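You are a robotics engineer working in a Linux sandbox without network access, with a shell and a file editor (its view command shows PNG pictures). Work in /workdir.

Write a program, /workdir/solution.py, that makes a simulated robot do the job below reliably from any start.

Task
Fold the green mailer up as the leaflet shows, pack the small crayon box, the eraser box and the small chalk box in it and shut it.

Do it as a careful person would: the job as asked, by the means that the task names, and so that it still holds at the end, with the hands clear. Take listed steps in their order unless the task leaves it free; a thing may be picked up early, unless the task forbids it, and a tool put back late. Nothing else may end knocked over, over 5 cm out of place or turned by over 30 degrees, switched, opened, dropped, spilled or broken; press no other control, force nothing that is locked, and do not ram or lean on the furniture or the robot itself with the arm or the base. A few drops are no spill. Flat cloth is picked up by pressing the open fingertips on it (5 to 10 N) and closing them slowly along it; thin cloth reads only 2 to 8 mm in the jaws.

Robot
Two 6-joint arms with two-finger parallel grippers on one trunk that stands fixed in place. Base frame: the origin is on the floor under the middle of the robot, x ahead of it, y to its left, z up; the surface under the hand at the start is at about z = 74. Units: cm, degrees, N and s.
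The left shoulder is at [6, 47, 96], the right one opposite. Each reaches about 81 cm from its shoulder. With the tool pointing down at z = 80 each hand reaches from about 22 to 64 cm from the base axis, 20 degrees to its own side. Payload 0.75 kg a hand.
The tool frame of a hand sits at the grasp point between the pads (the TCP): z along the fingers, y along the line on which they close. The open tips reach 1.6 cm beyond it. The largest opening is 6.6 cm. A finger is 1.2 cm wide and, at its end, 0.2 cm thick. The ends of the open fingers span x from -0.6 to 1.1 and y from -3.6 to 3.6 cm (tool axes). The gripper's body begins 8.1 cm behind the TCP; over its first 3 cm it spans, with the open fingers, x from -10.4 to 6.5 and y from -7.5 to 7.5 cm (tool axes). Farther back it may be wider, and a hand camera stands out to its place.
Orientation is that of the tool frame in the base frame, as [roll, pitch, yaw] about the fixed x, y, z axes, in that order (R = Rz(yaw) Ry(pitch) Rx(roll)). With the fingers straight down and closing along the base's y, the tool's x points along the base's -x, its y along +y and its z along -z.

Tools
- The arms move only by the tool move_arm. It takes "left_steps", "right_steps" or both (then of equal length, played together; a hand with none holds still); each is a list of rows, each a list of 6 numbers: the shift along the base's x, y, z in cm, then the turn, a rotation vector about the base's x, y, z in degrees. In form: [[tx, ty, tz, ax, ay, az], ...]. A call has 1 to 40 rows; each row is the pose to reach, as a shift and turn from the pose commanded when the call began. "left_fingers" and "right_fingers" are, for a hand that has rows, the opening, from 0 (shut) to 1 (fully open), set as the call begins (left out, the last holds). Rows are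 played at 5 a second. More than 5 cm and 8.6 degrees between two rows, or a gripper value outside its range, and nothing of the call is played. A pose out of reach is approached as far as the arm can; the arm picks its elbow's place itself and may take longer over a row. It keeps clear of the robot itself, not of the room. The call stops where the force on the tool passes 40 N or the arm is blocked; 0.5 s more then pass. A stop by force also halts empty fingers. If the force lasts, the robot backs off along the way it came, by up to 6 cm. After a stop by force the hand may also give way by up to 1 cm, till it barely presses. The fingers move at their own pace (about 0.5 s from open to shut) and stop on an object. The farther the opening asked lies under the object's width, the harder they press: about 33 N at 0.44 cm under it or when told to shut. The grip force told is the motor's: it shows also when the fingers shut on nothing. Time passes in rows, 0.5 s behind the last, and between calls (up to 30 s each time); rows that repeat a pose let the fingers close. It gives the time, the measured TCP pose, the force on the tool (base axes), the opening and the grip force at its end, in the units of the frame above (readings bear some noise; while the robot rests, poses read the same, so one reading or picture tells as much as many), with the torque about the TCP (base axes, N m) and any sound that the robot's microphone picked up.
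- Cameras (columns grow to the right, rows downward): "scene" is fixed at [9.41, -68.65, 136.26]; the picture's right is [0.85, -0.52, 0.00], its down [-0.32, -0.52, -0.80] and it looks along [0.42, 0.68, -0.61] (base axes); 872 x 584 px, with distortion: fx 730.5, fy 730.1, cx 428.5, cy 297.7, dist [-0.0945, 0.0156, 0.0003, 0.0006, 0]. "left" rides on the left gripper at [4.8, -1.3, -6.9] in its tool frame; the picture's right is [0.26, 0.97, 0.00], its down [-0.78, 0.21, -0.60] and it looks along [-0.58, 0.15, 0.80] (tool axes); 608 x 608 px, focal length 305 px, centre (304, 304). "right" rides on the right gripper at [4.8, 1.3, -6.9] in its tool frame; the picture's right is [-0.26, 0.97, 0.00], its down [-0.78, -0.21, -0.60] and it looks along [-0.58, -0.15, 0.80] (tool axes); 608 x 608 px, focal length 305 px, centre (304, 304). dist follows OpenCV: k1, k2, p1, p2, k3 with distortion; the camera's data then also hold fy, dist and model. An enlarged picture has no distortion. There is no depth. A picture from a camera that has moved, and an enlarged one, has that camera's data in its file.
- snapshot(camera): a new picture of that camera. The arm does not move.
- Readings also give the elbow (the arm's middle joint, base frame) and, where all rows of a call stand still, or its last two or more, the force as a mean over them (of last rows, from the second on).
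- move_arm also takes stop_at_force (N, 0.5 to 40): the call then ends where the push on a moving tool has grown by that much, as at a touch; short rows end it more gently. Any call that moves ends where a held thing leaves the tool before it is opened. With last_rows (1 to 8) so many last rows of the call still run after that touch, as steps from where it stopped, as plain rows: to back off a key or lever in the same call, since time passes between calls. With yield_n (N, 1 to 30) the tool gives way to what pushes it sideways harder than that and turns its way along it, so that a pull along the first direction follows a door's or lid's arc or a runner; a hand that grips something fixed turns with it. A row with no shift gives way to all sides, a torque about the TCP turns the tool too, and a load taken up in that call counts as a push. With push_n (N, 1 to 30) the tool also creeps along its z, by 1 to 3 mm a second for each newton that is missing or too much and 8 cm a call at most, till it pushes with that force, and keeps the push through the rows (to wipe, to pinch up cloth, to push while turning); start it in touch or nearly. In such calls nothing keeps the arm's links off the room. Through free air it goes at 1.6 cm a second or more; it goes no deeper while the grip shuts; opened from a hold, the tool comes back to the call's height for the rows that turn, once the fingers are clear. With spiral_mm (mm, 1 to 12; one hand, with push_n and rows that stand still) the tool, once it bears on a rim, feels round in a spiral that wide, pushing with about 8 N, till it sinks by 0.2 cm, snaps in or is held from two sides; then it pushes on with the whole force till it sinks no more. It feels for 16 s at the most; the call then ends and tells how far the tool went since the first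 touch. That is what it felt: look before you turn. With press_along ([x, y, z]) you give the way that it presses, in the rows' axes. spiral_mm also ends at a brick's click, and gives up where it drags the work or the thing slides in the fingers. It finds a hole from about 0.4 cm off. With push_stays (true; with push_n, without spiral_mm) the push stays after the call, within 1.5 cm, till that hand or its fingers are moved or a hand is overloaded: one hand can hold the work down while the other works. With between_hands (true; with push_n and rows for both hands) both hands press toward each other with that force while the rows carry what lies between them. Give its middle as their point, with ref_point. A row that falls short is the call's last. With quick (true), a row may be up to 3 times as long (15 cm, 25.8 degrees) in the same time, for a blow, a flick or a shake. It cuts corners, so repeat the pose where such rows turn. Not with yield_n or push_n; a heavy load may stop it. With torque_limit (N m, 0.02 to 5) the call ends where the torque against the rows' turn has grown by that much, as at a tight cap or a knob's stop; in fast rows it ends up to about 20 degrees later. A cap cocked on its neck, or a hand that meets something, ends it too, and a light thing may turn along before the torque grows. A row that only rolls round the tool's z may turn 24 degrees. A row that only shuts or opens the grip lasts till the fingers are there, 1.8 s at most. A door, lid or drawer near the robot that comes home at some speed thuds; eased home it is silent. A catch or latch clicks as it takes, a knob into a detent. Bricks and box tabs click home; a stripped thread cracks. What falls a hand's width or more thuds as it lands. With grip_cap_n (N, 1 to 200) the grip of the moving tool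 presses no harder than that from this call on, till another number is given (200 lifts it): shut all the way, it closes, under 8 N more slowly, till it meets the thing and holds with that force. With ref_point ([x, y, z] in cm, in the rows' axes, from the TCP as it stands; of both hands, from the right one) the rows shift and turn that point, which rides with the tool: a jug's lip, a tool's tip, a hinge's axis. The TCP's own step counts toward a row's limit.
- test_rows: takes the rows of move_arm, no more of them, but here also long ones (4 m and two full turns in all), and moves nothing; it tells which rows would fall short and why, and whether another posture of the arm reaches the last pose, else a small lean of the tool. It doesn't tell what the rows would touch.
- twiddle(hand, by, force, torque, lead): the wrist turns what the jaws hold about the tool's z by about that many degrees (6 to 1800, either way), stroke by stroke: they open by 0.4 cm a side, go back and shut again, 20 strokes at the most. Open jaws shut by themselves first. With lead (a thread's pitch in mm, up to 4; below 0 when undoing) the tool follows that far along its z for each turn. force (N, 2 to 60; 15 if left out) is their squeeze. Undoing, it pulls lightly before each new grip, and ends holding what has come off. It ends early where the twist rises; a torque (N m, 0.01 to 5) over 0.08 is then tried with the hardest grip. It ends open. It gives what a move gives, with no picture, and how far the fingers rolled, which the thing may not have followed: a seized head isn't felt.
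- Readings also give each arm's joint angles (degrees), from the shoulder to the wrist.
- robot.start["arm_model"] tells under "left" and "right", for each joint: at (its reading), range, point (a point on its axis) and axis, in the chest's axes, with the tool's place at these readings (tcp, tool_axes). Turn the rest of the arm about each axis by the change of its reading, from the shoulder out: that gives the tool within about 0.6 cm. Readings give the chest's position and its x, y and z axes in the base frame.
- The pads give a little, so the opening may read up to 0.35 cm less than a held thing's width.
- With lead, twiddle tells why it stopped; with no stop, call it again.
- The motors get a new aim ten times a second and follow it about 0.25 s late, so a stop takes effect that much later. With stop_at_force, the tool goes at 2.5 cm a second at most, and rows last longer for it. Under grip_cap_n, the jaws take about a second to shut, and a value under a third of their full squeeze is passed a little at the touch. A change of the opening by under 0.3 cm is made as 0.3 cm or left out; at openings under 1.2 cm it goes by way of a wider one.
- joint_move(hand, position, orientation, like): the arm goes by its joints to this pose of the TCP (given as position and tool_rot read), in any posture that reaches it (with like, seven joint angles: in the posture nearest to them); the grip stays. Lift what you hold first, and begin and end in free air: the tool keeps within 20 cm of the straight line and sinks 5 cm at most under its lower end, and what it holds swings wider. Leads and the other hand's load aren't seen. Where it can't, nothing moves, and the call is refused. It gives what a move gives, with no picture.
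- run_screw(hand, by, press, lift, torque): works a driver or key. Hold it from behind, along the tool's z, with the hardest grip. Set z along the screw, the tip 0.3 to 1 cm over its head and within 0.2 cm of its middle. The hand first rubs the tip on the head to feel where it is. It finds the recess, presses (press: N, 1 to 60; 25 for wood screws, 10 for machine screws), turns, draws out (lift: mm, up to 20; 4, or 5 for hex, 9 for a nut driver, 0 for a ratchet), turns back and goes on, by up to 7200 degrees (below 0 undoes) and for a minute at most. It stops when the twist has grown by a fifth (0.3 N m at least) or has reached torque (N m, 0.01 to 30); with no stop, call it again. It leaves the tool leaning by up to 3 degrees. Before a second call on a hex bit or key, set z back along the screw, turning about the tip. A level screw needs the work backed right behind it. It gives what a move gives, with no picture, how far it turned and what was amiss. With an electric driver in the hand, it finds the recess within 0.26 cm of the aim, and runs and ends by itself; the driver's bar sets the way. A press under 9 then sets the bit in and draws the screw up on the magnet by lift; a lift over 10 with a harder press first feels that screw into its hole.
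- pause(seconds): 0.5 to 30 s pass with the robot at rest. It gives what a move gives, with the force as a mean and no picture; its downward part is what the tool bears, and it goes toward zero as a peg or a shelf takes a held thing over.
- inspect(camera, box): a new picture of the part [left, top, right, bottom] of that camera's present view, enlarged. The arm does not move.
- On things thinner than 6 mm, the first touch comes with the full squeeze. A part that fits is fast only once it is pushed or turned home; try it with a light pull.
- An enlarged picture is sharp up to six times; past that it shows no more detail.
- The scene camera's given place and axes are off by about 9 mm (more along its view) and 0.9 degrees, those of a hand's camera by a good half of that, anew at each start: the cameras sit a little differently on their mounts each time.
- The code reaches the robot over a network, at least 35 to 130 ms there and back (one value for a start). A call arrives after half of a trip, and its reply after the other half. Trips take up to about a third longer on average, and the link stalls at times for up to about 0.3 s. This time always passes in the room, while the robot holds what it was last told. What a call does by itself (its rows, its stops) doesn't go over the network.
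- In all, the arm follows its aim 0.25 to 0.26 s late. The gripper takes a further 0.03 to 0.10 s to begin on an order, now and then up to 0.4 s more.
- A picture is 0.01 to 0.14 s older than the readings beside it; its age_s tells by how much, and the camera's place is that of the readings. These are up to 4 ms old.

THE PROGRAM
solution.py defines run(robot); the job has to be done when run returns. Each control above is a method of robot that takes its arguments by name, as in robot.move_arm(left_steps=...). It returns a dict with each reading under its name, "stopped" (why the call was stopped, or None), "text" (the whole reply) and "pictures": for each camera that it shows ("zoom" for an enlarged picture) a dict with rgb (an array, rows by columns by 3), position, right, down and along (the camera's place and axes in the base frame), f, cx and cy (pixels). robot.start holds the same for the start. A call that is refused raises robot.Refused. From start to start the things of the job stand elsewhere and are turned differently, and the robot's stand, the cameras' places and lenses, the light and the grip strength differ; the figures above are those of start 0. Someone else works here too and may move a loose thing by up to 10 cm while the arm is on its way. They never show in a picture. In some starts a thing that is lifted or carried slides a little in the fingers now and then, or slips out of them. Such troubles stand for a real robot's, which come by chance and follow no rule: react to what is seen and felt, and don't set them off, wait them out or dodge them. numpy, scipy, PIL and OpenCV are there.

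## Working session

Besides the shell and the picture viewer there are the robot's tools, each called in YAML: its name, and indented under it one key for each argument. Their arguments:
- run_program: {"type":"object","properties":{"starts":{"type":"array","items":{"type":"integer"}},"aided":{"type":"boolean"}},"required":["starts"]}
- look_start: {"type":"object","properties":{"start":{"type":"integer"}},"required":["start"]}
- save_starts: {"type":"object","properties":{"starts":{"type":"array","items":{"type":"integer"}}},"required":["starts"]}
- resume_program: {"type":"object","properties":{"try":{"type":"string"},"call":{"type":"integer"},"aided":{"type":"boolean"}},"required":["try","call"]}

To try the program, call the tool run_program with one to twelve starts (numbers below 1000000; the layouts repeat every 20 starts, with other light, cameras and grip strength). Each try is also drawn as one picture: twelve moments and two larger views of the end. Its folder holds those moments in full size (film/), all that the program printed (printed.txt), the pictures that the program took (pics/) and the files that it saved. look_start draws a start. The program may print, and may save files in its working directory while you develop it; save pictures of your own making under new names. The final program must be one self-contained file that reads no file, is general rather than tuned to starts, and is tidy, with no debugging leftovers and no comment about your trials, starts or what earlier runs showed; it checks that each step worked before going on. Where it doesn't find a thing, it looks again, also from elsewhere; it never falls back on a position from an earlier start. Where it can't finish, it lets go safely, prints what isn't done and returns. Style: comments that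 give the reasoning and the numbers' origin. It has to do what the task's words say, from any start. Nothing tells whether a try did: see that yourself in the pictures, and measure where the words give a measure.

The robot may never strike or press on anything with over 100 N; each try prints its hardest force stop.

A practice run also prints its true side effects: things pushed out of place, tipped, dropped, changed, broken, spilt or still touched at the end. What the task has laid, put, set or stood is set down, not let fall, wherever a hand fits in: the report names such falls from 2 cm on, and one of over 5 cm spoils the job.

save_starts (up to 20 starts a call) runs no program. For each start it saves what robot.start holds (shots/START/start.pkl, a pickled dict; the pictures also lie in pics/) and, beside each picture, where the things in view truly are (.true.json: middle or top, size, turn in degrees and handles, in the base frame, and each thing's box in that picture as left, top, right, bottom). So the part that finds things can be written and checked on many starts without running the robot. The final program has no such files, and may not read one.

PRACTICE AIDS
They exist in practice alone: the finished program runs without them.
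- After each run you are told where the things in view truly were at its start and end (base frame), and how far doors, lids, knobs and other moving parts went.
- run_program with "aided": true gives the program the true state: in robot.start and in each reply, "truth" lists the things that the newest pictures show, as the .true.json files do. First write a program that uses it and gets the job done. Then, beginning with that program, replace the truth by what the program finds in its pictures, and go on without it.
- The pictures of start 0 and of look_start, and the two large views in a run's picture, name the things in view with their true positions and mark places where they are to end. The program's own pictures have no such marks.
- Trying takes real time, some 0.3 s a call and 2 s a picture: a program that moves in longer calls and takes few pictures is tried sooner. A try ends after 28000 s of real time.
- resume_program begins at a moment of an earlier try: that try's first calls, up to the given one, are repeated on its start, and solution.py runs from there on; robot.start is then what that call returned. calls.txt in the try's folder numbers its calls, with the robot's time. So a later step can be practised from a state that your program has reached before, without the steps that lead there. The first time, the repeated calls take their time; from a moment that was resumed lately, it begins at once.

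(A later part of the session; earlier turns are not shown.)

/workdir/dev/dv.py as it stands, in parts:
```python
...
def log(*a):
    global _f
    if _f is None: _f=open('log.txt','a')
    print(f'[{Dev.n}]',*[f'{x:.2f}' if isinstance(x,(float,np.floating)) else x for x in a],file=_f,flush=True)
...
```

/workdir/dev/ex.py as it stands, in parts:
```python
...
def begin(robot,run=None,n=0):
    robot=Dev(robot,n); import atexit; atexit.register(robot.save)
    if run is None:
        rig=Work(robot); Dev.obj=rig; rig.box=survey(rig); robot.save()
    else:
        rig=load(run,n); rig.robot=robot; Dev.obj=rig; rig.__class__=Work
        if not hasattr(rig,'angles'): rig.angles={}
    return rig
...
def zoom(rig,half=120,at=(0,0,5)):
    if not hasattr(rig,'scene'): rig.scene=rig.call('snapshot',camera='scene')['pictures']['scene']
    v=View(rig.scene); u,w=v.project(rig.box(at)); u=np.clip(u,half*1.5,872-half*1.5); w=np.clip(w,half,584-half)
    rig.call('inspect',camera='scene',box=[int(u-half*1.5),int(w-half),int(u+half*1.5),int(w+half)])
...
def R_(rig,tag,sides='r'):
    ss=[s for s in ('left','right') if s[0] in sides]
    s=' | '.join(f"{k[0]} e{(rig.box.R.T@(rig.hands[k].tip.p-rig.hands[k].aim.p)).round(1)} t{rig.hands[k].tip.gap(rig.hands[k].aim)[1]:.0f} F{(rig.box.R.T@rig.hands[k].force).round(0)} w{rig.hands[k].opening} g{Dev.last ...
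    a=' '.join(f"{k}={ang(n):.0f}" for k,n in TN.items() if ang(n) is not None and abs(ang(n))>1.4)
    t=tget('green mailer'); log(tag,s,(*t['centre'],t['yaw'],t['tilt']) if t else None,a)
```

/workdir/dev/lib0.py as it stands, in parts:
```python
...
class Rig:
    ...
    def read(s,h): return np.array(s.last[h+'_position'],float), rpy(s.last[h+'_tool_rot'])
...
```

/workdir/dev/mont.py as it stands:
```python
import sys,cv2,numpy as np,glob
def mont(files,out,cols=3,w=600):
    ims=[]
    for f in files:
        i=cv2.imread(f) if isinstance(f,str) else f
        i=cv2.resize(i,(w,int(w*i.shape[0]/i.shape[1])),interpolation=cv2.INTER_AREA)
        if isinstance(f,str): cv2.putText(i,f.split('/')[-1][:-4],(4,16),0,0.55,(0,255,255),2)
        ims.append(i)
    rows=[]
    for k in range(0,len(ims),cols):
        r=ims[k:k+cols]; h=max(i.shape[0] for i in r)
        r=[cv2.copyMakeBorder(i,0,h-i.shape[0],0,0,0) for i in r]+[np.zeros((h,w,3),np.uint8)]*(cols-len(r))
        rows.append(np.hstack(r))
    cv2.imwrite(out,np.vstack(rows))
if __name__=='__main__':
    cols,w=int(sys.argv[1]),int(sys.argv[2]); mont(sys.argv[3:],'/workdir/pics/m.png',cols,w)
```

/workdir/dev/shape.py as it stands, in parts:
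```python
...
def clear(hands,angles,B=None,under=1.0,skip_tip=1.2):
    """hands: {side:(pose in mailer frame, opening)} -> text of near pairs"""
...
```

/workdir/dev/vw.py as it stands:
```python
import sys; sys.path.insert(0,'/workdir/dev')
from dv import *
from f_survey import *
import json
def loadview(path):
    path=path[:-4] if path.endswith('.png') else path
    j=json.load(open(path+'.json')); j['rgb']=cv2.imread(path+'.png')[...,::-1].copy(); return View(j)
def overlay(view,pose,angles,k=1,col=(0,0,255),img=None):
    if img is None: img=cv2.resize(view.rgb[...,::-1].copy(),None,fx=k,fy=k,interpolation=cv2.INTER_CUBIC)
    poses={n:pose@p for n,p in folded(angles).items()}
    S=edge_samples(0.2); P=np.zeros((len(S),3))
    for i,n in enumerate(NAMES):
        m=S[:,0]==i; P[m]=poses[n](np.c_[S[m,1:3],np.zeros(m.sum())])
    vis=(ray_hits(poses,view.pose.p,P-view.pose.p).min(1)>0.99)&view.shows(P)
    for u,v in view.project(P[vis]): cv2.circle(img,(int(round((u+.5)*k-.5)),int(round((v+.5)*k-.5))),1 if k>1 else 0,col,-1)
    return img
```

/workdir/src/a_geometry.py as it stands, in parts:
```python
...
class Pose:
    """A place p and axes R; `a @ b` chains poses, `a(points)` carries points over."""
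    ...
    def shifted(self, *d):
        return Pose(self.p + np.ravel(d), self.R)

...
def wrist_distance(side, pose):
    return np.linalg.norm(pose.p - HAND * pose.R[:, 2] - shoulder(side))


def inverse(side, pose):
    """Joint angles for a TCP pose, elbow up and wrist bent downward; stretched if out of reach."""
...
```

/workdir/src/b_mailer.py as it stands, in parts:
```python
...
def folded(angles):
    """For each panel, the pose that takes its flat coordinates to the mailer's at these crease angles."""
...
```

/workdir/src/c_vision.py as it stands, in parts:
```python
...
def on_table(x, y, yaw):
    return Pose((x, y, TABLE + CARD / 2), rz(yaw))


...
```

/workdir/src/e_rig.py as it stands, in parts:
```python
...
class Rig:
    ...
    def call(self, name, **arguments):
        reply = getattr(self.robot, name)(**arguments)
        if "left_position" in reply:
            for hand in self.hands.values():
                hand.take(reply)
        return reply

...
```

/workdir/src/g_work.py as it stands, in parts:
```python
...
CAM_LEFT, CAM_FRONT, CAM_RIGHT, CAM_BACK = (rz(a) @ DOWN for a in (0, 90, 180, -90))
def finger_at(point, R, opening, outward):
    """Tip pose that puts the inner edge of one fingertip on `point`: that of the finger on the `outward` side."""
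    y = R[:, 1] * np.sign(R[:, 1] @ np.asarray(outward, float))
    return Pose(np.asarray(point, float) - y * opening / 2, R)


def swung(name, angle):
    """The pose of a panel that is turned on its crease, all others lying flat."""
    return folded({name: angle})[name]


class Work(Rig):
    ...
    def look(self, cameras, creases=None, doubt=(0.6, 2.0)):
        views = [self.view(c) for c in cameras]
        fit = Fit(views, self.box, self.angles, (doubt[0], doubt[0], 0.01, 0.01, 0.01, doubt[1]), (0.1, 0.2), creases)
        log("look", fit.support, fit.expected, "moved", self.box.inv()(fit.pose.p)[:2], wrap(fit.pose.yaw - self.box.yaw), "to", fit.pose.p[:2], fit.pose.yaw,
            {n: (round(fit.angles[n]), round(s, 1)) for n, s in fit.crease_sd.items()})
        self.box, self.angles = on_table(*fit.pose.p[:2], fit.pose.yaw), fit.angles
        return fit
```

View /workdir/pics/m.png

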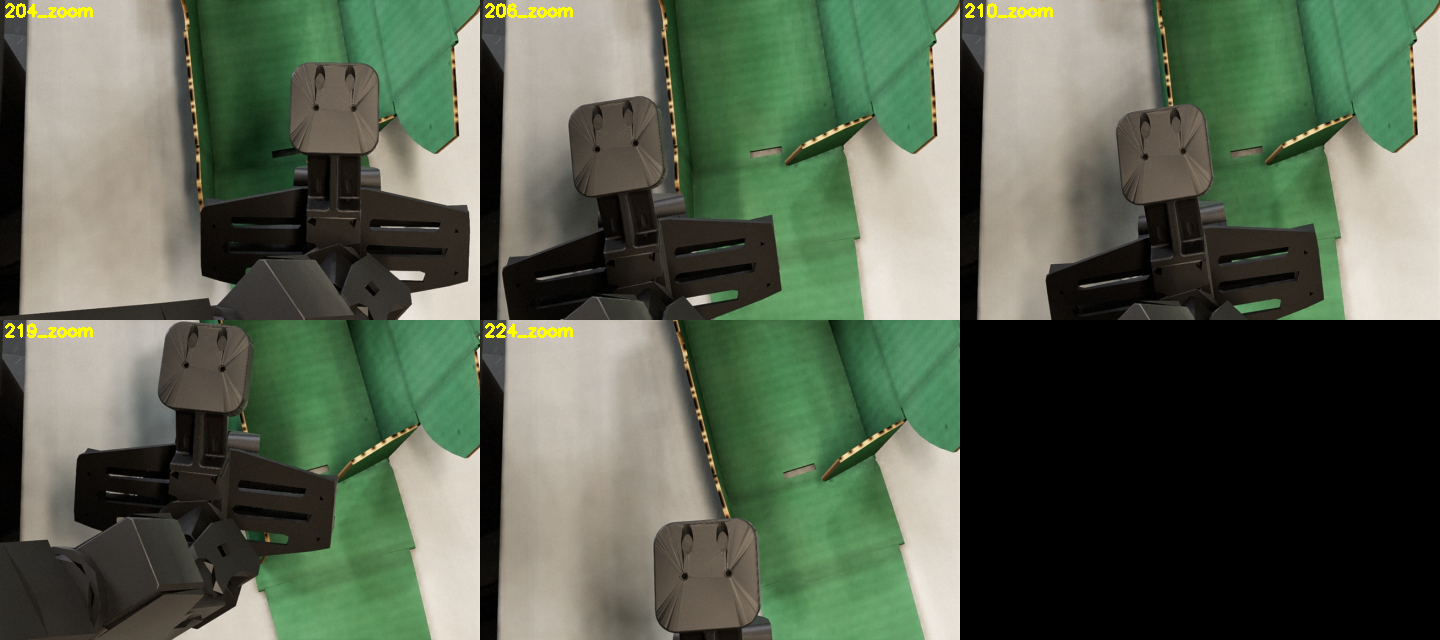

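```bash
cd /workdir; cat > /tmp/e2.py <<'E'
from shape import *
from g_work import *
def q(side,B,T):
    tool=B@T@NOMINAL_TIP.inv(); return f'd{wrist_distance(side,tool):.0f} {inverse(side,tool)[3:].round()}'
def push(A,name,e,yaw,lean=52,r=3.7,h=1.3):
    s=1 if name[-1]=='R' else -1; t=1 if name[3]=='B' else -1
    P=folded({**A,name:e})[name]
    return Pose(P((s*(9+r),t*(5.15+h),-0.55)),rz(s*t*yaw)@ry(s*lean)@(CAM_RIGHT if s>0 else CAM_LEFT))
A={'front':86,'back':82}
for B in (on_table(36,-20,-90),):
  for name,ex in (('earBR',{}),('earFR',{'earBR':75}),('earBL',{}),('earFL',{'earBL':75})):
    side='right' if name[-1]=='R' else 'left'
    print(name)
    for e,yaw in ((-30,25),(0,25),(45,15),(90,0),(135,-10)):
        T=push(A,name,e,yaw)
        print('   ',e,T.p,q(side,B,T),'|',clear({side:(T,0)},{**A,**ex,name:e},B,skip_tip=0.0,under=0.7))
  A.update(earBR=75,earFR=75)
  H=Pose((-5,-1.8,0.14),ry(-30)@CAM_RIGHT); print(q('left',B,H),clear({'left':(H,0)},A))
  for p in ((22,0),(18.6,4),(15,5.8),(8.3,8.3),(9.5,6),(9.5,2)):
    T=finger_at((p[0],-2.2,p[1]),ry(8)@CAM_BACK,3.5,(1,0,0)); print(p,q('right',B,T),q('right',on_table(36,-13.6,-87),T),clear({'right':(T,3.5),'left':(H,0)},A,B))
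E
dev/py /tmp/e2.py
```

```text
earBR
    -30 [11.93  7.63  0.96] d45 [  48.   74. -144.] | r.f-1-earBR:0.3 r.f+1-earBR:-0.1
    0 [12.7   5.88  1.21] d44 [  48.   73. -146.] | r.f-1-earBR:0.3 r.f+1-earBR:-0.1
    45 [12.01  3.13  1.6 ] d38 [  57.   64. -150.] | r.f-1-earBR:0.2 r.f+1-earBR:0.1
    90 [9.55 1.67 1.8 ] d32 [  76.   54. -155.] | r.f-1-earBR:0.3 r.f+1-earBR:0.3
    135 [6.77 2.35 1.71] d30 [  93.   49. -159.] | r.f-1-earBR:0.2 r.f+1-earBR:0.4 r.rail-wingR:0.2
earFR
    -30 [11.93 -7.56  1.13] d17 [121.  57. 168.] | r.f-1-earFR:-0.1 r.f+1-earFR:0.4 r.rail-platform:0.2 r REACH d17 q[ 32. 159. 121.  57. 168.]
    0 [12.7  -5.79  1.26] d18 [116.  54. 173.] | r.f-1-earFR:-0.1 r.f+1-earFR:0.3 r REACH d18 q[ 30. 156. 116.  54. 173.]
    45 [12.01 -3.02  1.45] d24 [  98.   51. -174.] | r.f-1-earFR:0.1 r.f+1-earFR:0.3 r REACH d24 q[  30.  145.   98.   51. -174.]
    90 [ 9.55 -1.55  1.55] d29 [  80.   53. -162.] | r.f-1-earFR:0.3 r.f+1-earFR:0.3 r REACH d29 q[  32.  134.   80.   53. -162.]
    135 [ 6.77 -2.24  1.51] d32 [  73.   55. -158.] | r.f-1-earFR:0.3 r.f-1-earBR:0.3 r.f+1-earFR:0.2 r.rail-wingR:-0.1
earBL
    -30 [-11.93   7.63   0.96] d60 [ 54.  69. -90.] | l.f-1-earBL:-0.1 l.f+1-earBL:0.3 l REACH d60 q[ 80.  22.  54.  69. -90.]
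    0 [-12.7    5.88   1.21] d58 [ 57.  63. -98.] | l.f-1-earBL:-0.1 l.f+1-earBL:0.3 l REACH d58 q[ 71.  42.  57.  63. -98.]
    45 [-12.01   3.13   1.6 ] d54 [  67.   47. -104.] | l.f-1-earBL:0.1 l.f+1-earBL:0.2
    90 [-9.55  1.67  1.8 ] d52 [  79.   30. -103.] | l.f-1-earBL:0.3 l.f+1-earBL:0.3
    135 [-6.77  2.35  1.71] d53 [ 78.  19. -93.] | l.f-1-earBL:0.4 l.f+1-earBL:0.2 l.rail-wingL:0.2
earFL
    -30 [-11.93  -7.56   1.13] d43 [-169.   17.  172.] | l.f-1-earFL:0.4 l.f+1-earFL:-0.1 l.rail-platform:0.2 l REACH d43 q[  44.  100. -169.   17.  172.]
    0 [-12.7   -5.79   1.26] d43 [-176.   16.  177.] | l.f-1-earFL:0.3 l.f+1-earFL:-0.1 l REACH d43 q[  44.  101. -176.   16.  177.]
    45 [-12.01  -3.02   1.45] d45 [ 134.   17. -144.] | l.f-1-earFL:0.3 l.f+1-earFL:0.1 l REACH d45 q[  46.   94.  134.   17. -144.]
    90 [-9.55 -1.55  1.55] d50 [  88.   27. -111.] | l.f-1-earFL:0.3 l.f+1-earFL:0.3
    135 [-6.77 -2.24  1.51] d54 [ 72.  36. -99.] | l.f-1-earFL:0.2 l.f+1-earFL:0.3 l.f+1-earBL:0.3 l.rail-wingL:-0.1
d58 [ 20.  46. 140.] l.f+1-front:0.6 l.f+1-earFL:0.4 l.c+1-front:0.4 l.c+1-earFL:0.3 l.rail-lid:0.6 l.rail-wingL:0.4
(22, 0) d28 [ 18.  26. 171.] d30 [  17.   28. -179.] r REACH d28 q[ 17. 137.  18.  26. 171.] l.f+1-front:0.6 l.f+1-earFL:0.4 l.c+1-front:0.4 l.c+1-earFL:0.3 l.rail-lid:0.6 l.rail-wingL:0.4 l REACH d58 q[ 66.  43.  20.  46. 140.]
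(18.6, 4) d29 [  14.   34. -177.] d32 [  13.   35. -168.] r REACH d29 q[  10.  135.   14.   34. -177.] l.f+1-front:0.6 l.f+1-earFL:0.4 l.c+1-front:0.4 l.c+1-earFL:0.3 l.rail-lid:0.6 l.rail-wingL:0.4 l REACH d58 q[ 66.  43.  20.  46. 140.]
(15, 5.8) d30 [  12.   37. -168.] d34 [  11.   39. -161.] r REACH d30 q[   8.  132.   12.   37. -168.] l.f+1-front:0.6 l.f+1-earFL:0.4 l.c+1-front:0.4 l.c+1-earFL:0.3 l.rail-lid:0.6 l.rail-wingL:0.4 l REACH d58 q[ 66.  43.  20.  46. 140.]
(8.3, 8.3) d34 [  10.   43. -155.] d38 [   9.   46. -149.] l.f+1-front:0.6 l.f+1-earFL:0.4 l.c+1-front:0.4 l.c+1-earFL:0.3 l.rail-lid:0.6 l.rail-wingL:0.4 l REACH d58 q[ 66.  43.  20.  46. 140.]
(9.5, 6) d32 [  11.   38. -158.] d36 [  10.   41. -151.] l.f+1-front:0.6 l.f+1-earFL:0.4 l.c+1-front:0.4 l.c+1-earFL:0.3 l.rail-lid:0.6 l.rail-wingL:0.4 l REACH d58 q[ 66.  43.  20.  46. 140.]
(9.5, 2) d32 [  14.   31. -161.] d36 [  12.   34. -153.] r.f+1-earFR:-0.1 r REACH d32 q[  18.  128.   14.   31. -161.] l.f+1-front:0.6 l.f+1-earFL:0.4 l.c+1-front:0.4 l.c+1-earFL:0.3 l.rail-lid:0.6 l.rail-wingL:0.4 l REACH d58 q[ 66.  43.  20.  46. 140.]
```

```bash
cd /workdir; cat > solution.py <<'E'
import sys; sys.path.insert(0,'/workdir/dev')
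from ex import *
def push(A,name,e,yaw,lean=50,r=3.7,h=1.3):
    s=1 if name[-1]=='R' else -1; t=1 if name[3]=='B' else -1
    P=folded({**A,name:e})[name]
    return Pose(P((s*(9+r),t*(5.15+h),-0.55)),rz(s*t*yaw)@ry(s*lean)@(CAM_RIGHT if s>0 else CAM_LEFT))
def run(robot):
    rig=begin(robot,'032',151)
    A={'front':86,'back':80}
    H=Pose((-4,-1.6,CARD/2),ry(-25)@CAM_RIGHT)
    rig.go({'left':[H.shifted(-3,0,7),H.shifted(0,0,1)]},fingers={'left':0},free=True)
    rig.go({'left':H.shifted(-0.3,0,-1.3)},step=1); R_(rig,'hold','l')
    zoom(rig,80,(8,-2,3))
    for name,path in (('earBR',((-25,20),(0,20),(45,12),(90,0),(115,-8),(138,-12))),('earFR',((-25,8),(0,8),(45,5),(90,0),(115,0),(138,0)))):
        P=[push(A,name,*k) for k in path]
        if name=='earBR': assert rig.go({'right':rig.via('right',(20,4,11),P[0].shifted(5,0,3))+[P[0]]},fingers={'right':0},free=True)
        else: assert rig.go({'right':[rig.at('right').shifted(4,0,4),P[0].shifted(4,0,5),P[0].shifted(4,0,3),P[0]]},free=True)
        R_(rig,'pre'); log(rig.hands['right'].joints)
        rig.go({'right':P[1:3]},step=1.5); R_(rig,'e45')
        rig.go({'right':P[3:]},step=1.5); R_(rig,'pushed','lr')
        rig.call('pause',seconds=4)
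        rig.go({'right':P[4:1:-1]},step=1.5,free=True); R_(rig,'back')
    W=3.5; R=ry(6)@CAM_BACK
    F=lambda x,z,y=-2.2: finger_at((x,y,z),R,W,(1,0,0))
    assert rig.go({'right':[rig.at('right').shifted(5,0,5)]+rig.via('right',(20,-3,9),F(22.5,1))},fingers={'right':W},free=True); log(rig.hands['right'].joints)
    zoom(rig,100,(12,-2,3)); R_(rig,'pre')
    rig.go({'right':F(22.4,-0.4)},step=1); R_(rig,'down')
    rig.go({'right':F(20.6,-0.4)},step=1); R_(rig,'edge','lr')
    arc=lambda a: F(15.81+4.8*cos(a),4.8*sin(a)-0.3)
    rig.go({'right':[arc(15),arc(30)]},step=1); R_(rig,'a30')
    rig.go({'right':[arc(45),arc(60)]},step=1); R_(rig,'a60')
    rig.go({'right':F(15,5.8)},step=1.5); R_(rig,'15'); zoom(rig,100,(12,-2,3))
    rig.go({'right':F(11.5,7.8)},step=1.5); R_(rig,'11.5')
    rig.go({'right':F(8.5,8.3)},step=1.5); R_(rig,'8.5','lr'); zoom(rig,100,(12,-2,3))
    rig.call('pause',seconds=3)
    rig.go({'right':[F(12,8.3),F(15.5,8.3),F(16,13),F(24,13)]},step=2,free=True); zoom(rig,100,(12,-2,3)); R_(rig,'out')
E
```

```text
(no output)
```

resume_program:
  try: "032_start2"
  call: 151
  aided: true

```text
start 2: the program ran to its end; ended at 486 s after 28 calls; force stops 0; side effects: kit mailer is still touched; picture: runs/035_start2/film.png
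truly, at the start (base frame, cm): green mailer middle [34.3, -12.4, 74.1], turned -92.0 degrees; small crayon box middle [48.3, 23.2, 75.2], turned -99.0 degrees; green mailer inside top [34.7, -12.4, 74.3], turned -92.0 degrees; eraser box middle [39.9, 25.0, 75.2], turned -99.0 degrees; small chalk box middle [32.1, 26.8, 75.2], turned -99.0 degrees; green mailer left front ear middle [26.8, -0.9, 74.1], turned to -0.0 degrees (shut 90.0, open 0.0); green mailer front wall middle [26.3, -12.2, 74.1], turned to 0.0 degrees (shut 90.0, open 0.0); green mailer left outer wall middle [34.7, -0.1, 74.1], turned to -0.0 degrees (shut 90.0, open 0.0); green mailer left wall top middle [34.8, 3.1, 74.1], turned to -0.0 degrees (shut 90.0, open 0.0); green mailer left inner wall middle [34.9, 6.2, 74.1], turned to -0.0 degrees (shut 90.0, open 0.0); green mailer left back ear middle [42.6, -1.4, 74.1], turned to 0.0 degrees (shut 90.0, open 0.0); green mailer back wall middle [42.4, -12.6, 74.1], turned to -0.0 degrees (shut 90.0, open 0.0); green mailer right front ear middle [26.1, -23.4, 74.1], turned to -0.0 degrees (shut 90.0, open 0.0); green mailer right outer wall middle [34.0, -24.6, 74.1], turned to -0.0 degrees (shut 90.0, open 0.0); supply tray middle [39.9, 25.0, 74.5], turned -102.0 degrees; green mailer right wall top middle [33.9, -27.9, 74.1], turned to -0.0 degrees (shut 90.0, open 0.0)
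truly, at the end (base frame, cm): green mailer middle [38.0, -13.0, 74.1], turned -75.0 degrees; small crayon box middle [48.3, 23.2, 75.2], turned -99.0 degrees; green mailer inside top [38.4, -12.8, 74.3], turned -75.0 degrees; eraser box middle [39.9, 25.0, 75.2], turned -99.0 degrees; small chalk box middle [32.1, 26.8, 75.2], turned -99.0 degrees; green mailer front wall middle [32.8, -14.4, 77.0], turned to 85.9 degrees (shut 90.0, open 0.0); green mailer left front ear middle [29.7, -3.6, 76.9], turned to -4.6 degrees (shut 90.0, open 0.0); green mailer left outer wall middle [34.8, -1.1, 74.2], turned to 0.2 degrees (shut 90.0, open 0.0); green mailer back wall middle [43.8, -11.4, 76.9], turned to 72.9 degrees (shut 90.0, open 0.0); green mailer left back ear middle [40.8, -0.5, 76.8], turned to -1.1 degrees (shut 90.0, open 0.0); green mailer left wall top middle [33.9, 2.0, 74.2], turned to 0.0 degrees (shut 90.0, open 0.0); green mailer left inner wall middle [33.1, 5.0, 74.2], turned to -0.0 degrees (shut 90.0, open 0.0); green mailer lid middle [46.0, -10.8, 84.5], turned to -0.2 degrees (shut 90.0, open 0.0); green mailer left lid wing middle [43.3, -0.8, 84.5], turned to 0.2 degrees (shut 90.0, open 0.0); green mailer right back ear middle [44.2, -21.1, 77.4], turned to 77.9 degrees (shut 90.0, open 0.0); green mailer right front ear middle [36.3, -25.0, 76.9], turned to 15.9 degrees (shut 90.0, open 0.0)
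truly, parts that move: green mailer left front ear turns from 90 (shut) to 0 (open) degrees: -0 at the start, -4.7 to -0 on the way, -4.6 at the end; green mailer front wall turns from 90 (shut) to 0 (open) degrees: 0 at the start, 0 to 97 on the way, 85.9 at the end; green mailer left outer wall turns from 90 (shut) to 0 (open) degrees: -0 at the start, -0 to 0.2 on the way, 0.2 at the end; green mailer left wall top turns from 90 (shut) to 0 (open) degrees: -0 at the start, -0 to -0 on the way, 0 at the end; green mailer left inner wall turns from 90 (shut) to 0 (open) degrees: -0 at the start, -0.1 to -0 on the way, -0 at the end; green mailer left back ear turns from 90 (shut) to 0 (open) degrees: 0 at the start, -5.5 to 0.3 on the way, -1.1 at the end; green mailer back wall turns from 90 (shut) to 0 (open) degrees: -0 at the start, -0 to 138.3 on the way, 72.9 at the end; green mailer right front ear turns from 90 (shut) to 0 (open) degrees: -0 at the start, -4.7 to 29.5 on the way, 15.9 at the end
```

```bash
cd /workdir; dev/lg; d=$(ls -d runs/[0-9]* | tail -1); python3 dev/mont.py 3 480 $d/pics/*zoom.png
```

```text
035_start2
[153] hold l e[0.7 0.2 1.4] t2 F[-1. -0. 14.] w0.0 g26 (36.1, -14.0, 74.1, -87.0, 0) front=85 back=78 earFL=-5
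[156] pre r e[0. 0. 0.] t0 F[1. -4. 2.] w0.0 g26 (36.1, -14.0, 74.1, -87.0, 0) front=85 back=78 earFL=-5
[156] [7.86 45.39 94.37 54.11 68.51 -137.35]
[157] e45 r e[0.3 0.2 -0.1] t1 F[1. 4. -3.] w0.0 g26 (36.1, -14.0, 74.1, -87.0, 0) front=85 back=80 earFL=-5 earFR=-5 earBR=48
[158] pushed l e[0.7 0.2 1.4] t2 F[-1. -1. 12.] w0.0 g26 | r e[0. -0. -0.] t0 F[0. -1. 2.] w0.0 g26 (36.1, -14.0, 74.1, -87.0, 0) front=85 back=74 earFL=-5 earFR=-5 earBR=136
[160] back r e[0. 0. 0.] t0 F[-0. -4. 1.] w0.0 g26 (36.1, -14.0, 74.1, -87.0, 0) front=85 back=74 earFL=-5 earFR=-5 earBR=78
[161] pre r e[0. 0. 0.] t0 F[2. -2. 3.] w0.0 g25 (36.1, -14.0, 74.1, -87.0, 0) front=85 back=74 earFL=-5 earFR=-5 earBR=78
[161] [11.25 27.8 146.09 103.74 48.79 -171.96]
[162] e45 r e[0. -0.2 -0.1] t0 F[1. -4. 2.] w0.0 g26 (36.3, -13.9, 74.1, -85.0, 0) front=95 back=74 earFL=-5 earFR=30 earBR=78
[163] pushed l e[0.2 1.1 1.4] t2 F[-4. -2. 12.] w0.0 g26 | r e[0.1 -0.1 -0.1] t0 F[-0. 3. -2.] w0.0 g26 (38.0, -12.9, 74.1, -75.0, 0) front=97 back=73 earFL=-5 earFR=16 earBR=78
[165] back r e[0. 0. 0.] t0 F[-1. 3. -4.] w0.0 g26 (38.0, -12.9, 74.1, -75.0, 0) front=86 back=73 earFL=-5 earFR=16 earBR=78
[166] [18.94 17.54 131.45 13.84 30.57 -173.4]
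[167] pre r e[0. 0. 0.] t0 F[-1. -0. 3.] w3.49 g0 (38.0, -12.9, 74.1, -75.0, 0) front=86 back=73 earFL=-5 earFR=16
[168] down r e[0. 0.1 0.1] t0 F[0. -6. 6.] w3.49 g1 (38.0, -12.9, 74.1, -75.0, 0) front=86 back=73 earFL=-5 earFR=16
[169] edge l e[0.3 1.1 1.4] t2 F[-3. -0. 12.] w0.0 g26 | r e[0.6 0.2 0.1] t1 F[6. -3. 8.] w3.56 g2 (38.0, -12.9, 74.1, -75.0, 0) front=86 back=73 earFL=-5 earFR=16
[170] a30 r e[-0. 0.1 -0.] t0 F[1. 0. -3.] w3.49 g0 (38.0, -12.9, 74.1, -75.0, 0) front=86 back=73 earFL=-5 earFR=16
[171] a60 r e[-0. 0. 0.] t0 F[1. -1. -2.] w3.49 g0 (38.0, -12.9, 74.1, -75.0, 0) front=86 back=73 earFL=-5 earFR=16
[172] 15 r e[0.1 -0. -0.] t0 F[0. -1. -3.] w3.49 g0 (38.0, -12.9, 74.1, -75.0, 0) front=86 back=73 earFL=-5 earFR=16 earBR=78
[174] 11.5 r e[0. -0.2 -0.1] t0 F[1. -0. -3.] w3.49 g0 (38.0, -12.9, 74.1, -75.0, 0) front=86 back=73 earFL=-5 earFR=16 earBR=78
[175] 8.5 l e[0.3 1.1 1.4] t2 F[-3. -0. 12.] w0.0 g26 | r e[0.1 -0.1 0.] t0 F[3. -3. -1.] w3.49 g0 (38.0, -12.9, 74.1, -75.0, 0) front=86 back=73 earFL=-5 earFR=16 earBR=78
[179] out r e[0. 0. 0.] t0 F[-1. 3. -1.] w3.49 g0 (38.0, -13.0, 74.1, -75.0, 0) front=86 back=73 earFL=-5 earFR=16 earBR=78
```

View /workdir/pics/m.png

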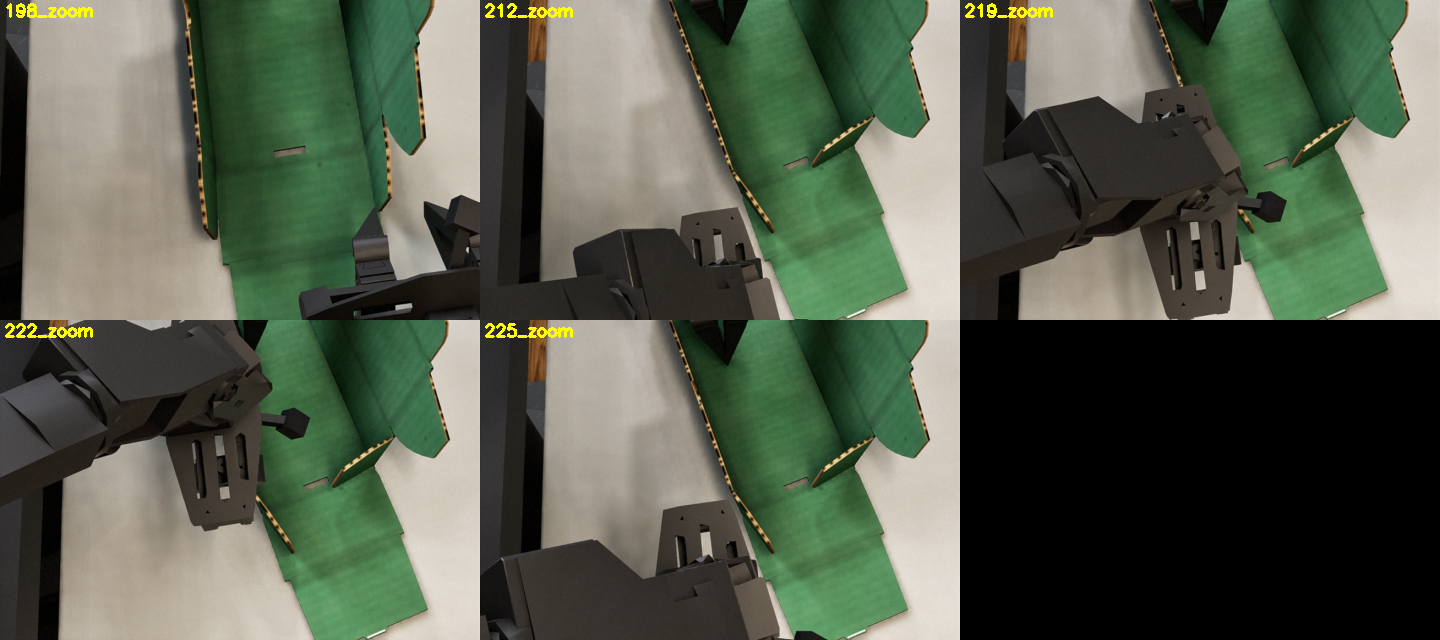

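```bash
cd /workdir; cat > src/h_fold.py <<'E'
from g_work import *

# ----------------------------------------------------------------------------------------------
# Ears and side walls: one hand holds the front wall, the other works at its own end
# ----------------------------------------------------------------------------------------------
# Poses are written for the right hand and mirrored for the left.

END = {"left": "L", "right": "R"}


def sided(side, pose):
    if side == "right":
        return pose
    mirror = np.diag([-1.0, 1, 1])
    return Pose(mirror @ pose.p, mirror @ pose.R @ np.diag([1.0, -1, 1]))


def backed(pose, distance):
    return pose @ Pose((0, 0, -distance))


def wall_grip(side, angle, x=3.5, lean=28):
    return sided(side, swung("front", angle) @ Pose((x, -5.15 - 2.6, 0), rx(90) @ ry(lean) @ CAM_LEFT))


def ear_push(side, wall, wall_angle, angle, yaw, lean, height):
    toward, ear = (1, "earBR") if wall == "back" else (-1, "earFR")
    point = folded({wall: wall_angle, ear: angle})[ear]((9 + 3.7, toward * (5.15 + height), -0.55))
    return sided(side, Pose(point, rz(toward * yaw) @ ry(lean) @ CAM_RIGHT))


def side_finger(side, x, z, opening, outward, lean, y=-2.2):
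    return sided(side, finger_at((x, y, z), ry(lean) @ CAM_BACK, opening, (outward, 0, 0)))
E
cat > /tmp/e3.py <<'E'
from shape import *
from h_fold import *
def q(side,B,T):
    tool=B@T@NOMINAL_TIP.inv(); return f'd{wrist_distance(side,tool):.0f} {inverse(side,tool)[3:].round()}'
def qs(side,T): return ' '.join(q(side,B,T) for B in (on_table(36,-12,-90),on_table(36,-20,-90),on_table(35,-20,-100)))
for side in ('right','left'):
    o=OTHER[side]; A={'front':84,'back':80}; H=wall_grip(o,84); print(side,'holder',qs(o,H),qs(o,backed(H,7)))
    for wall,lean,h,path in (('back',50,1.3,((-25,15),(45,10),(90,0),(138,-12))),('front',30,2.3,((-25,10),(45,5),(90,0),(138,0)))):
        n='ear'+wall[0].upper()+END[side]
        for e,yaw in path:
            T=ear_push(side,wall,A[wall],e,yaw,lean,h); print('  ',n,e,qs(side,T),clear({side:(T,0),o:(H,0.3)},{**A,n:e},under=0.5,skip_tip=2.5).replace(o[0]+'.f-1-front','').replace(o[0]+'.f+1-front',''))
        A[n]=76
    for x,z,w,out,lean in ((22.5,0,3.5,1,8),(15,5.8,3.5,1,8),(8.5,8.3,3.5,1,8),(8.5,8.3,3.5,1,20),(16,8.3,6.6,-1,0),(6,6,6.6,-1,-5),(6,2.5,3.5,-1,0)):
        T=side_finger(side,x,z,w,out,lean); print('  ',x,z,lean,qs(side,T),clear({side:(T,w),o:(H,0.3)},A,under=0.5,skip_tip=2.5).replace(o[0]+'.f-1-front','').replace(o[0]+'.f+1-front',''))
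E
dev/py /tmp/e3.py | sed 's/  */ /g'
```

```text
right holder d50 [ 16. 29. 140.] d58 [ 8. 44. 151.] d57 [ 16. 45. 135.] d47 [ 15. 31. 140.] d55 [ 9. 43. 150.] d55 [ 17. 45. 133.]
 earBR -25 d43 [ 61. 61. -139.] d42 [ 54. 66. -144.] d36 [ 63. 58. -150.] r.f-1-earBR:0.1 r.f+1-earBR:0.2 :0.3 :0.3
 earBR 45 d37 [ 69. 55. -145.] d37 [ 60. 60. -149.] d31 [ 72. 53. -157.] :0.3 :0.3
 earBR 90 d33 [ 86. 48. -150.] d32 [ 75. 52. -153.] d27 [ 91. 48. -163.] :0.3 :0.3
 earBR 138 d32 [ 106. 41. -154.] d30 [ 95. 46. -157.] d25 [ 115. 45. -168.] r.rail-wingR:0.0 :0.3 :0.3
 earFR -25 d24 [ 91. 22. -136.] d21 [ 82. 28. -145.] d17 [ 112. 24. -158.] r.f-1-earFR:0.3 :0.3 :0.3
 earFR 45 d29 [ 70. 27. -123.] d26 [ 64. 32. -133.] d22 [ 85. 26. -141.] :0.3 :0.3
 earFR 90 d32 [ 62. 30. -117.] d29 [ 59. 35. -128.] d25 [ 75. 27. -132.] r.f+1-earFR:0.5 :0.3 :0.3
 earFR 138 d33 [ 63. 28. -113.] d29 [ 62. 32. -126.] d26 [ 78. 25. -129.] r.f+1-earFR:0.0 :0.3 :0.3
 22.5 0 8 d30 [ 17. 26. -173.] d28 [ 18. 26. 170.] d23 [ 24. 19. 178.] :0.3 :0.3
 15 5.8 8 d34 [ 11. 39. -154.] d30 [ 12. 37. -168.] d27 [ 12. 33. -154.] :0.3 :0.3
 8.5 8.3 8 d38 [ 8. 46. -143.] d33 [ 10. 43. -155.] d32 [ 9. 40. -141.] :0.3 :0.3
 8.5 8.3 20 d35 [ 27. 38. -163.] d31 [ 30. 39. -178.] d28 [ 29. 33. -165.] :0.3 :0.3
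 16 8.3 0 d33 [ -0. 46. -150.] d30 [ -0. 44. -164.] d26 [ -0. 42. -150.] :0.3 :0.3
 6 6 -5 d39 [ -4. 52. -132.] d34 [ -6. 47. -141.] d33 [ -5. 46. -128.] :0.3 :0.3 hands:3.7
 6 2.5 0 d39 [ -0. 43. -135.] d34 [ -0. 37. -145.] d32 [ -0. 35. -132.] r.f+1-earFR:-0.1 :0.3 :0.3 hands:2.9
left holder d31 [73. 17. 63.] d26 [80. 21. 42.] d24 [103. 15. 35.] d29 [49. 24. 84.] d25 [53. 30. 67.] d22 [56. 20. 80.]
 earBL -25 d52 [ 65. 52. -111.] d57 [ 58. 53. -94.] d62 [ 50. 73. -83.] l.f-1-earBL:0.2 l.f+1-earBL:0.1 :0.3 :0.3
 earBL 45 d48 [ 75. 43. -118.] d53 [ 67. 42. -101.] d57 [ 58. 55. -96.] :0.3 :0.3
 earBL 90 d46 [ 88. 32. -119.] d52 [ 73. 29. -97.] d55 [ 63. 41. -94.] :0.3 :0.3
 earBL 138 d47 [ 100. 20. -118.] d53 [ 67. 18. -80.] d55 [ 62. 29. -82.] l.rail-wingL:0.0 :0.3 :0.3
 earFL -25 d42 [ 36. 17. -52.] d49 [ 18. 25. -30.] d49 [ 29. 30. -51.] l.f+1-earFL:0.3 :0.3 :0.3
 earFL 45 d45 [ 37. 25. -61.] d51 [ 24. 32. -43.] d53 [ 29. 39. -58.] :0.3 :0.3
 earFL 90 d48 [ 34. 31. -62.] d55 [ 24. 40. -46.] d56 [ 27. 48. -58.] l.f-1-earFL:0.5 :0.3 :0.3
 earFL 138 d50 [ 30. 33. -56.] d57 [ 20. 44. -40.] d58 [ 25. 51. -53.] l.f-1-earFL:0.0 :0.3 :0.3
 22.5 0 8 d45 [ 8. 41. -133.] d51 [ 6. 51. -126.] d53 [ 7. 55. -139.] :0.3 :0.3
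 15 5.8 8 d51 [ 5. 57. -125.] d58 [ 4. 71. -119.] d59 [ 5. 75. -131.] :0.3 :0.3
 8.5 8.3 8 d57 [ 4. 71. -120.] d64 [ 3. 90. -115.] d64 [ 5. 91. -126.] :0.3 :0.3
 8.5 8.3 20 d53 [ 13. 52. -128.] d60 [ 10. 71. -119.] d60 [ 13. 77. -130.] :0.3 :0.3
 16 8.3 0 d49 [ -0. 63. -125.] d56 [ -0. 75. -120.] d57 [ -0. 77. -132.] :0.3 :0.3
 6 6 -5 d59 [ -2. 86. -118.] d66 [ -2. 100. -115.] d66 [ -3. 99. -125.] :0.3 :0.3 hands:3.7
 6 2.5 0 d58 [ -0. 76. -118.] d65 [ -0. 92. -115.] d65 [ -0. 92. -125.] l.f-1-earFL:-0.1 :0.3 :0.3 hands:2.9
```

```bash
cd /workdir; python3 - <<'E'
import re
s=open('src/h_fold.py').read()
s=s.replace('''def side_finger(side, x, z, opening, outward, lean, y=-2.2):
    return sided(side, finger_at((x, y, z), ry(lean) @ CAM_BACK, opening, (outward, 0, 0)))
''','''def side_finger(side, x, z, opening, outward, lean, yaw=0, y=-2.2):
    return sided(side, finger_at((x, y, z), rz(yaw) @ ry(lean) @ CAM_BACK, opening, (outward, 0, 0)))


def home(side):
    return (20 * -SIDE[side], -3, 11)


def hold(work, side):
    work.go({side: work.via(side, home(side), backed(wall_grip(side, 84), 7))}, {side: 3.0}, free=True)
    work.look([side], {"front": 5, "back": 5})
    work.go({side: wall_grip(side, work.angles["front"])}, step=2, free=True)
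    work.go({side: work.at(side)}, {side: 0}, rest=3)
    work.go({side: wall_grip(side, 84).shifted(0, 0, -0.6)}, step=1)
    work.angles["front"] = 84


def let_go(work, side):
    grip = wall_grip(side, 85)
    work.go({side: grip}, step=1)
    work.go({side: [grip, backed(grip, 7), Pose(home(side), grip.R)]}, {side: 3.0}, step=2, free=True)


EAR_PATHS = {"back": (50, 1.3, ((-25, 15), (0, 15), (45, 10), (90, 0), (115, -6), (136, -12))),
             "front": (30, 2.3, ((-25, 10), (0, 10), (45, 5), (90, 0), (115, 0), (134, 0)))}


def fold_ears(work, side):
    for wall, (lean, height, path) in EAR_PATHS.items():
        path = [ear_push(side, wall, work.angles[wall], *k, lean, height) for k in path]
        work.go({side: work.via(side, home(side), backed(path[0], 6)) + path[:1]}, {side: 0}, free=True)
        work.go({side: path[1:]}, step=1.5, rest=20)
        R_(work, "pushed", "lr")
        work.go({side: path[4:1:-1] + [backed(path[2], 8)]}, step=1.5, free=True)
        R_(work, "back", "lr")
        work.angles["ear" + wall[0].upper() + END[side]] = 76
''')
open('src/h_fold.py','w').write(s)
E
cat >> dev/ex.py <<'E'
builtins.R_=R_; builtins.zoom=zoom
E
cat > solution.py <<'E'
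import sys; sys.path.insert(0,'/workdir/dev')
from ex import *
def run(robot):
    rig=begin(robot,'032',151)
    rig.go({'left':Pose(home('left'),rig.at('left').R)},free=True)
    hold(rig,'right'); zoom(rig,80,(-8,-2,3)); R_(rig,'hold')
    fold_ears(rig,'left')
    let_go(rig,'right'); hold(rig,'left'); zoom(rig,80,(8,-2,3)); R_(rig,'hold','l')
    fold_ears(rig,'right')
    W=3.5
    F=lambda x,z,yaw=-25: side_finger('right',x,z,W,1,6,yaw)
    assert rig.go({'right':rig.via('right',(22,-3,9),F(22.5,1))},fingers={'right':W},free=True); log(rig.hands['right'].joints)
    zoom(rig,100,(12,-2,3)); R_(rig,'pre')
    rig.go({'right':F(22.4,-0.4)},step=1); R_(rig,'down')
    rig.go({'right':F(20.6,-0.4)},step=1); R_(rig,'edge','lr')
    arc=lambda a: F(15.81+4.8*cos(a),4.8*sin(a)-0.3)
    rig.go({'right':[arc(15),arc(30)]},step=1); R_(rig,'a30')
    rig.go({'right':[arc(45),arc(60)]},step=1); R_(rig,'a60')
    rig.go({'right':F(15,5.8,-15)},step=1.5); R_(rig,'15'); zoom(rig,100,(12,-2,3))
    rig.go({'right':F(11.5,7.8,-5)},step=1.5); R_(rig,'11.5')
    rig.go({'right':F(8.5,8.3,0)},step=1.5); R_(rig,'8.5','lr'); zoom(rig,100,(12,-2,3))
    rig.call('pause',seconds=3)
    rig.go({'right':[F(12,8.3,0),F(15.5,8.3,-10),F(16,13,-10),F(24,13,-25)]},step=2,free=True); zoom(rig,100,(12,-2,3)); R_(rig,'out')
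E
```

```text
(no output)
```

resume_program:
  try: "032_start2"
  call: 151
  aided: true

```text
start 2: the program ran to its end; ended at 543 s after 42 calls; force stops 0; side effects: kit mailer front is still touched; picture: runs/036_start2/film.png
truly, at the start (base frame, cm): green mailer middle [34.3, -12.4, 74.1], turned -92.0 degrees; small crayon box middle [48.3, 23.2, 75.2], turned -99.0 degrees; green mailer inside top [34.7, -12.4, 74.3], turned -92.0 degrees; eraser box middle [39.9, 25.0, 75.2], turned -99.0 degrees; small chalk box middle [32.1, 26.8, 75.2], turned -99.0 degrees; green mailer left front ear middle [26.8, -0.9, 74.1], turned to -0.0 degrees (shut 90.0, open 0.0); green mailer front wall middle [26.3, -12.2, 74.1], turned to 0.0 degrees (shut 90.0, open 0.0); green mailer left outer wall middle [34.7, -0.1, 74.1], turned to -0.0 degrees (shut 90.0, open 0.0); green mailer left wall top middle [34.8, 3.1, 74.1], turned to -0.0 degrees (shut 90.0, open 0.0); green mailer left inner wall middle [34.9, 6.2, 74.1], turned to -0.0 degrees (shut 90.0, open 0.0); green mailer left back ear middle [42.6, -1.4, 74.1], turned to 0.0 degrees (shut 90.0, open 0.0); green mailer back wall middle [42.4, -12.6, 74.1], turned to -0.0 degrees (shut 90.0, open 0.0); green mailer right front ear middle [26.1, -23.4, 74.1], turned to -0.0 degrees (shut 90.0, open 0.0); green mailer right outer wall middle [34.0, -24.6, 74.1], turned to -0.0 degrees (shut 90.0, open 0.0); supply tray middle [39.9, 25.0, 74.5], turned -102.0 degrees; green mailer right wall top middle [33.9, -27.9, 74.1], turned to -0.0 degrees (shut 90.0, open 0.0)
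truly, at the end (base frame, cm): green mailer middle [36.1, -13.6, 74.2], turned -87.0 degrees; small crayon box middle [48.3, 23.2, 75.2], turned -99.0 degrees; green mailer inside top [36.5, -13.6, 74.4], turned -87.0 degrees; eraser box middle [39.9, 25.0, 75.2], turned -99.0 degrees; small chalk box middle [32.1, 26.8, 75.2], turned -99.0 degrees; green mailer front wall middle [30.7, -13.9, 77.2], turned to 83.4 degrees (shut 90.0, open 0.0); green mailer left front ear middle [32.4, -4.3, 77.3], turned to 78.4 degrees (shut 90.0, open 0.0); green mailer left outer wall middle [35.5, -1.4, 74.3], turned to 0.7 degrees (shut 90.0, open 0.0); green mailer left back ear middle [39.6, -3.8, 77.4], turned to 73.6 degrees (shut 90.0, open 0.0); green mailer right inner wall middle [36.9, -29.5, 79.9], turned to 46.2 degrees (shut 90.0, open 0.0); green mailer back wall middle [42.1, -13.3, 76.9], turned to 73.6 degrees (shut 90.0, open 0.0); green mailer left wall top middle [35.4, 1.9, 74.3], turned to 0.0 degrees (shut 90.0, open 0.0); green mailer right front ear middle [33.3, -23.2, 77.3], turned to 77.5 degrees (shut 90.0, open 0.0); green mailer right wall top middle [36.8, -28.4, 77.0], turned to 1.3 degrees (shut 90.0, open 0.0); green mailer left inner wall middle [35.3, 5.0, 74.4], turned to -0.0 degrees (shut 90.0, open 0.0); green mailer lid middle [44.4, -13.2, 84.5], turned to -0.2 degrees (shut 90.0, open 0.0)
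truly, parts that move: green mailer left front ear turns from 90 (shut) to 0 (open) degrees: -0 at the start, -4.7 to 137.6 on the way, 78.4 at the end; green mailer front wall turns from 90 (shut) to 0 (open) degrees: 0 at the start, 0 to 87.6 on the way, 83.4 at the end; green mailer left outer wall turns from 90 (shut) to 0 (open) degrees: -0 at the start, -0 to 0.8 on the way, 0.7 at the end; green mailer left wall top turns from 90 (shut) to 0 (open) degrees: -0 at the start, -0 to -0 on the way, 0 at the end; green mailer left inner wall turns from 90 (shut) to 0 (open) degrees: -0 at the start, -0 to -0 on the way, -0 at the end; green mailer left back ear turns from 90 (shut) to 0 (open) degrees: 0 at the start, -1.2 to 129.3 on the way, 73.6 at the end; green mailer back wall turns from 90 (shut) to 0 (open) degrees: -0 at the start, -0 to 79.2 on the way, 73.6 at the end; green mailer right front ear turns from 90 (shut) to 0 (open) degrees: -0 at the start, -4.7 to 135.7 on the way, 77.5 at the end
```

```bash
cd /workdir; dev/lg 260; d=$(ls -d runs/[0-9]* | tail -1); python3 dev/mont.py 3 480 $d/pics/*zoom.png
```

```text
036_start2
[154] look 95 195 moved [0.02 0.11] -0.37 to [36.3 -13.74] -87.48 {'front': (88, np.float64(0.4)), 'back': (80, np.float64(5.0))}
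[158] hold r e[-0.3 0.5 0.6] t1 F[6. -1. 17.] w0.18 g33 (36.3, -13.5, 74.2, -87.0, 0) front=84 back=78 earFL=-5 earFR=-5
[161] pushed l e[0.1 -0.1 -0.] t0 F[-4. -2. 3.] w0.0 g26 | r e[-0.4 0.4 0.6] t1 F[2. -0. 13.] w0.18 g33 (36.4, -13.5, 74.2, -87.0, 0) front=84 back=75 earFL=-5 earBL=129 earFR=-5
[162] back l e[0. 0. 0.] t0 F[3. 3. -3.] w0.0 g26 | r e[-0.4 0.4 0.6] t1 F[3. 0. 12.] w0.18 g33 (36.4, -13.5, 74.2, -87.0, 0) front=84 back=75 earBL=74 earFR=-5
[164] pushed l e[-0.2 0.2 0.] t0 F[-6. -2. 1.] w0.0 g25 | r e[-0.4 0.4 0.6] t1 F[2. -1. 13.] w0.18 g33 (36.4, -13.5, 74.2, -87.0, 0) front=84 back=75 earFL=138 earBL=74 earFR=-5
[165] back l e[0. 0. 0.] t0 F[4. 2. -3.] w0.0 g26 | r e[-0.4 0.4 0.6] t1 F[1. 0. 13.] w0.18 g33 (36.4, -13.5, 74.2, -87.0, 0) front=84 back=75 earFL=78 earBL=74 earFR=-5
[169] look 103 203 moved [0.09 0.16] -0.45 to [36.47 -13.82] -87.93 {'front': (88, np.float64(0.5)), 'back': (82, np.float64(3.1))}
[173] hold l e[0.1 0.3 0.6] t1 F[5. 4. 0.] w0.18 g32 (36.5, -13.7, 74.3, -88.0, 1) front=84 back=74 earFL=78 earBL=74 earFR=-5
[175] pushed l e[0.2 -0.3 0.6] t1 F[2. 2. -1.] w0.18 g33 | r e[-0.1 -0.1 -0.] t0 F[-0. 2. -2.] w0.0 g26 (35.9, -13.8, 74.2, -88.0, 0) front=84 back=74 earFL=78 earBL=74 earFR=-5 earBR=134
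[176] back l e[0.1 -0.3 0.7] t1 F[2. 2. -0.] w0.18 g32 | r e[0. 0. 0.] t0 F[0. -0. -4.] w0.0 g26 (35.9, -13.8, 74.2, -88.0, 0) front=84 back=74 earFL=78 earBL=74 earBR=77
[178] pushed l e[-0.1 0.1 0.6] t1 F[-1. 0. -1.] w0.18 g33 | r e[0.1 0.1 -0.] t0 F[3. -2. 2.] w0.0 g26 (36.3, -13.5, 74.2, -87.0, 0) front=84 back=74 earFL=78 earBL=74 earFR=136 earBR=77
[179] back l e[-0. -0. 0.7] t1 F[-1. 1. -1.] w0.18 g33 | r e[0. 0. 0.] t0 F[1. -1. -3.] w0.0 g26 (36.2, -13.6, 74.2, -87.0, 1) front=84 back=74 earFL=78 earBL=74 earFR=78 earBR=77
[180] [19.62 17.21 131.35 11.15 28.24 -145.]
[181] pre r e[0. 0. 0.] t0 F[1. -2. 1.] w3.49 g0 (36.1, -13.6, 74.2, -87.0, 1) front=83 back=74 earFL=78 earBL=74 earFR=78 earBR=77
[182] down r e[-0.1 0.1 0.1] t0 F[2. -1. 9.] w3.53 g1 (36.1, -13.6, 74.2, -87.0, 1) front=83 back=74 earFL=78 earBL=74 earFR=78 earBR=77
[183] edge l e[0. -0.1 0.7] t1 F[1. -0. -1.] w0.18 g34 | r e[1.2 0.3 0.1] t1 F[10. -3. 14.] w3.6 g3 (36.1, -13.6, 74.2, -87.0, 1) front=83 back=74 earFL=78 earBL=74 earFR=78 earBR=77
[184] a30 r e[1.2 0.1 -0.3] t1 F[8. 1. -2.] w3.58 g3 (36.1, -13.5, 74.2, -88.0, 0) front=84 back=74 earFL=78 earBL=74 earFR=78 earBR=77 topR=10 innerR=10
[185] a60 r e[0.8 0.1 -0.1] t0 F[5. -0. 1.] w3.56 g3 (36.1, -13.5, 74.2, -88.0, 0) front=84 back=74 earFL=78 earBL=74 earFR=78 earBR=77 topR=13 innerR=44
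[186] 15 r e[0.3 0. -0.2] t0 F[2. 2. -2.] w3.53 g0 (36.1, -13.5, 74.2, -88.0, 0) front=84 back=74 earFL=78 earBL=74 earFR=78 earBR=77 outerR=10 topR=13 innerR=74
[188] 11.5 r e[0.4 -0. -0.2] t1 F[3. -1. -1.] w3.53 g0 (36.1, -13.5, 74.2, -88.0, 0) front=84 back=74 earFL=78 earBL=74 earFR=78 earBR=77 outerR=34 topR=12 innerR=79
[189] 8.5 l e[-0. -0.1 0.6] t0 F[-0. 1. -1.] w0.18 g34 | r e[0.2 -0. -0.2] t0 F[4. -2. 0.] w3.53 g1 (36.1, -13.5, 74.2, -88.0, 0) front=84 back=74 earFL=78 earBL=74 earFR=82 earBR=77 outerR=53 topR=12 innerR=82
[193] out r e[0. 0. 0.] t0 F[-0. 4. -1.] w3.49 g0 (36.1, -13.6, 74.2, -87.0, 1) front=83 back=74 earFL=78 earBL=74 earFR=78 innerR=46
```

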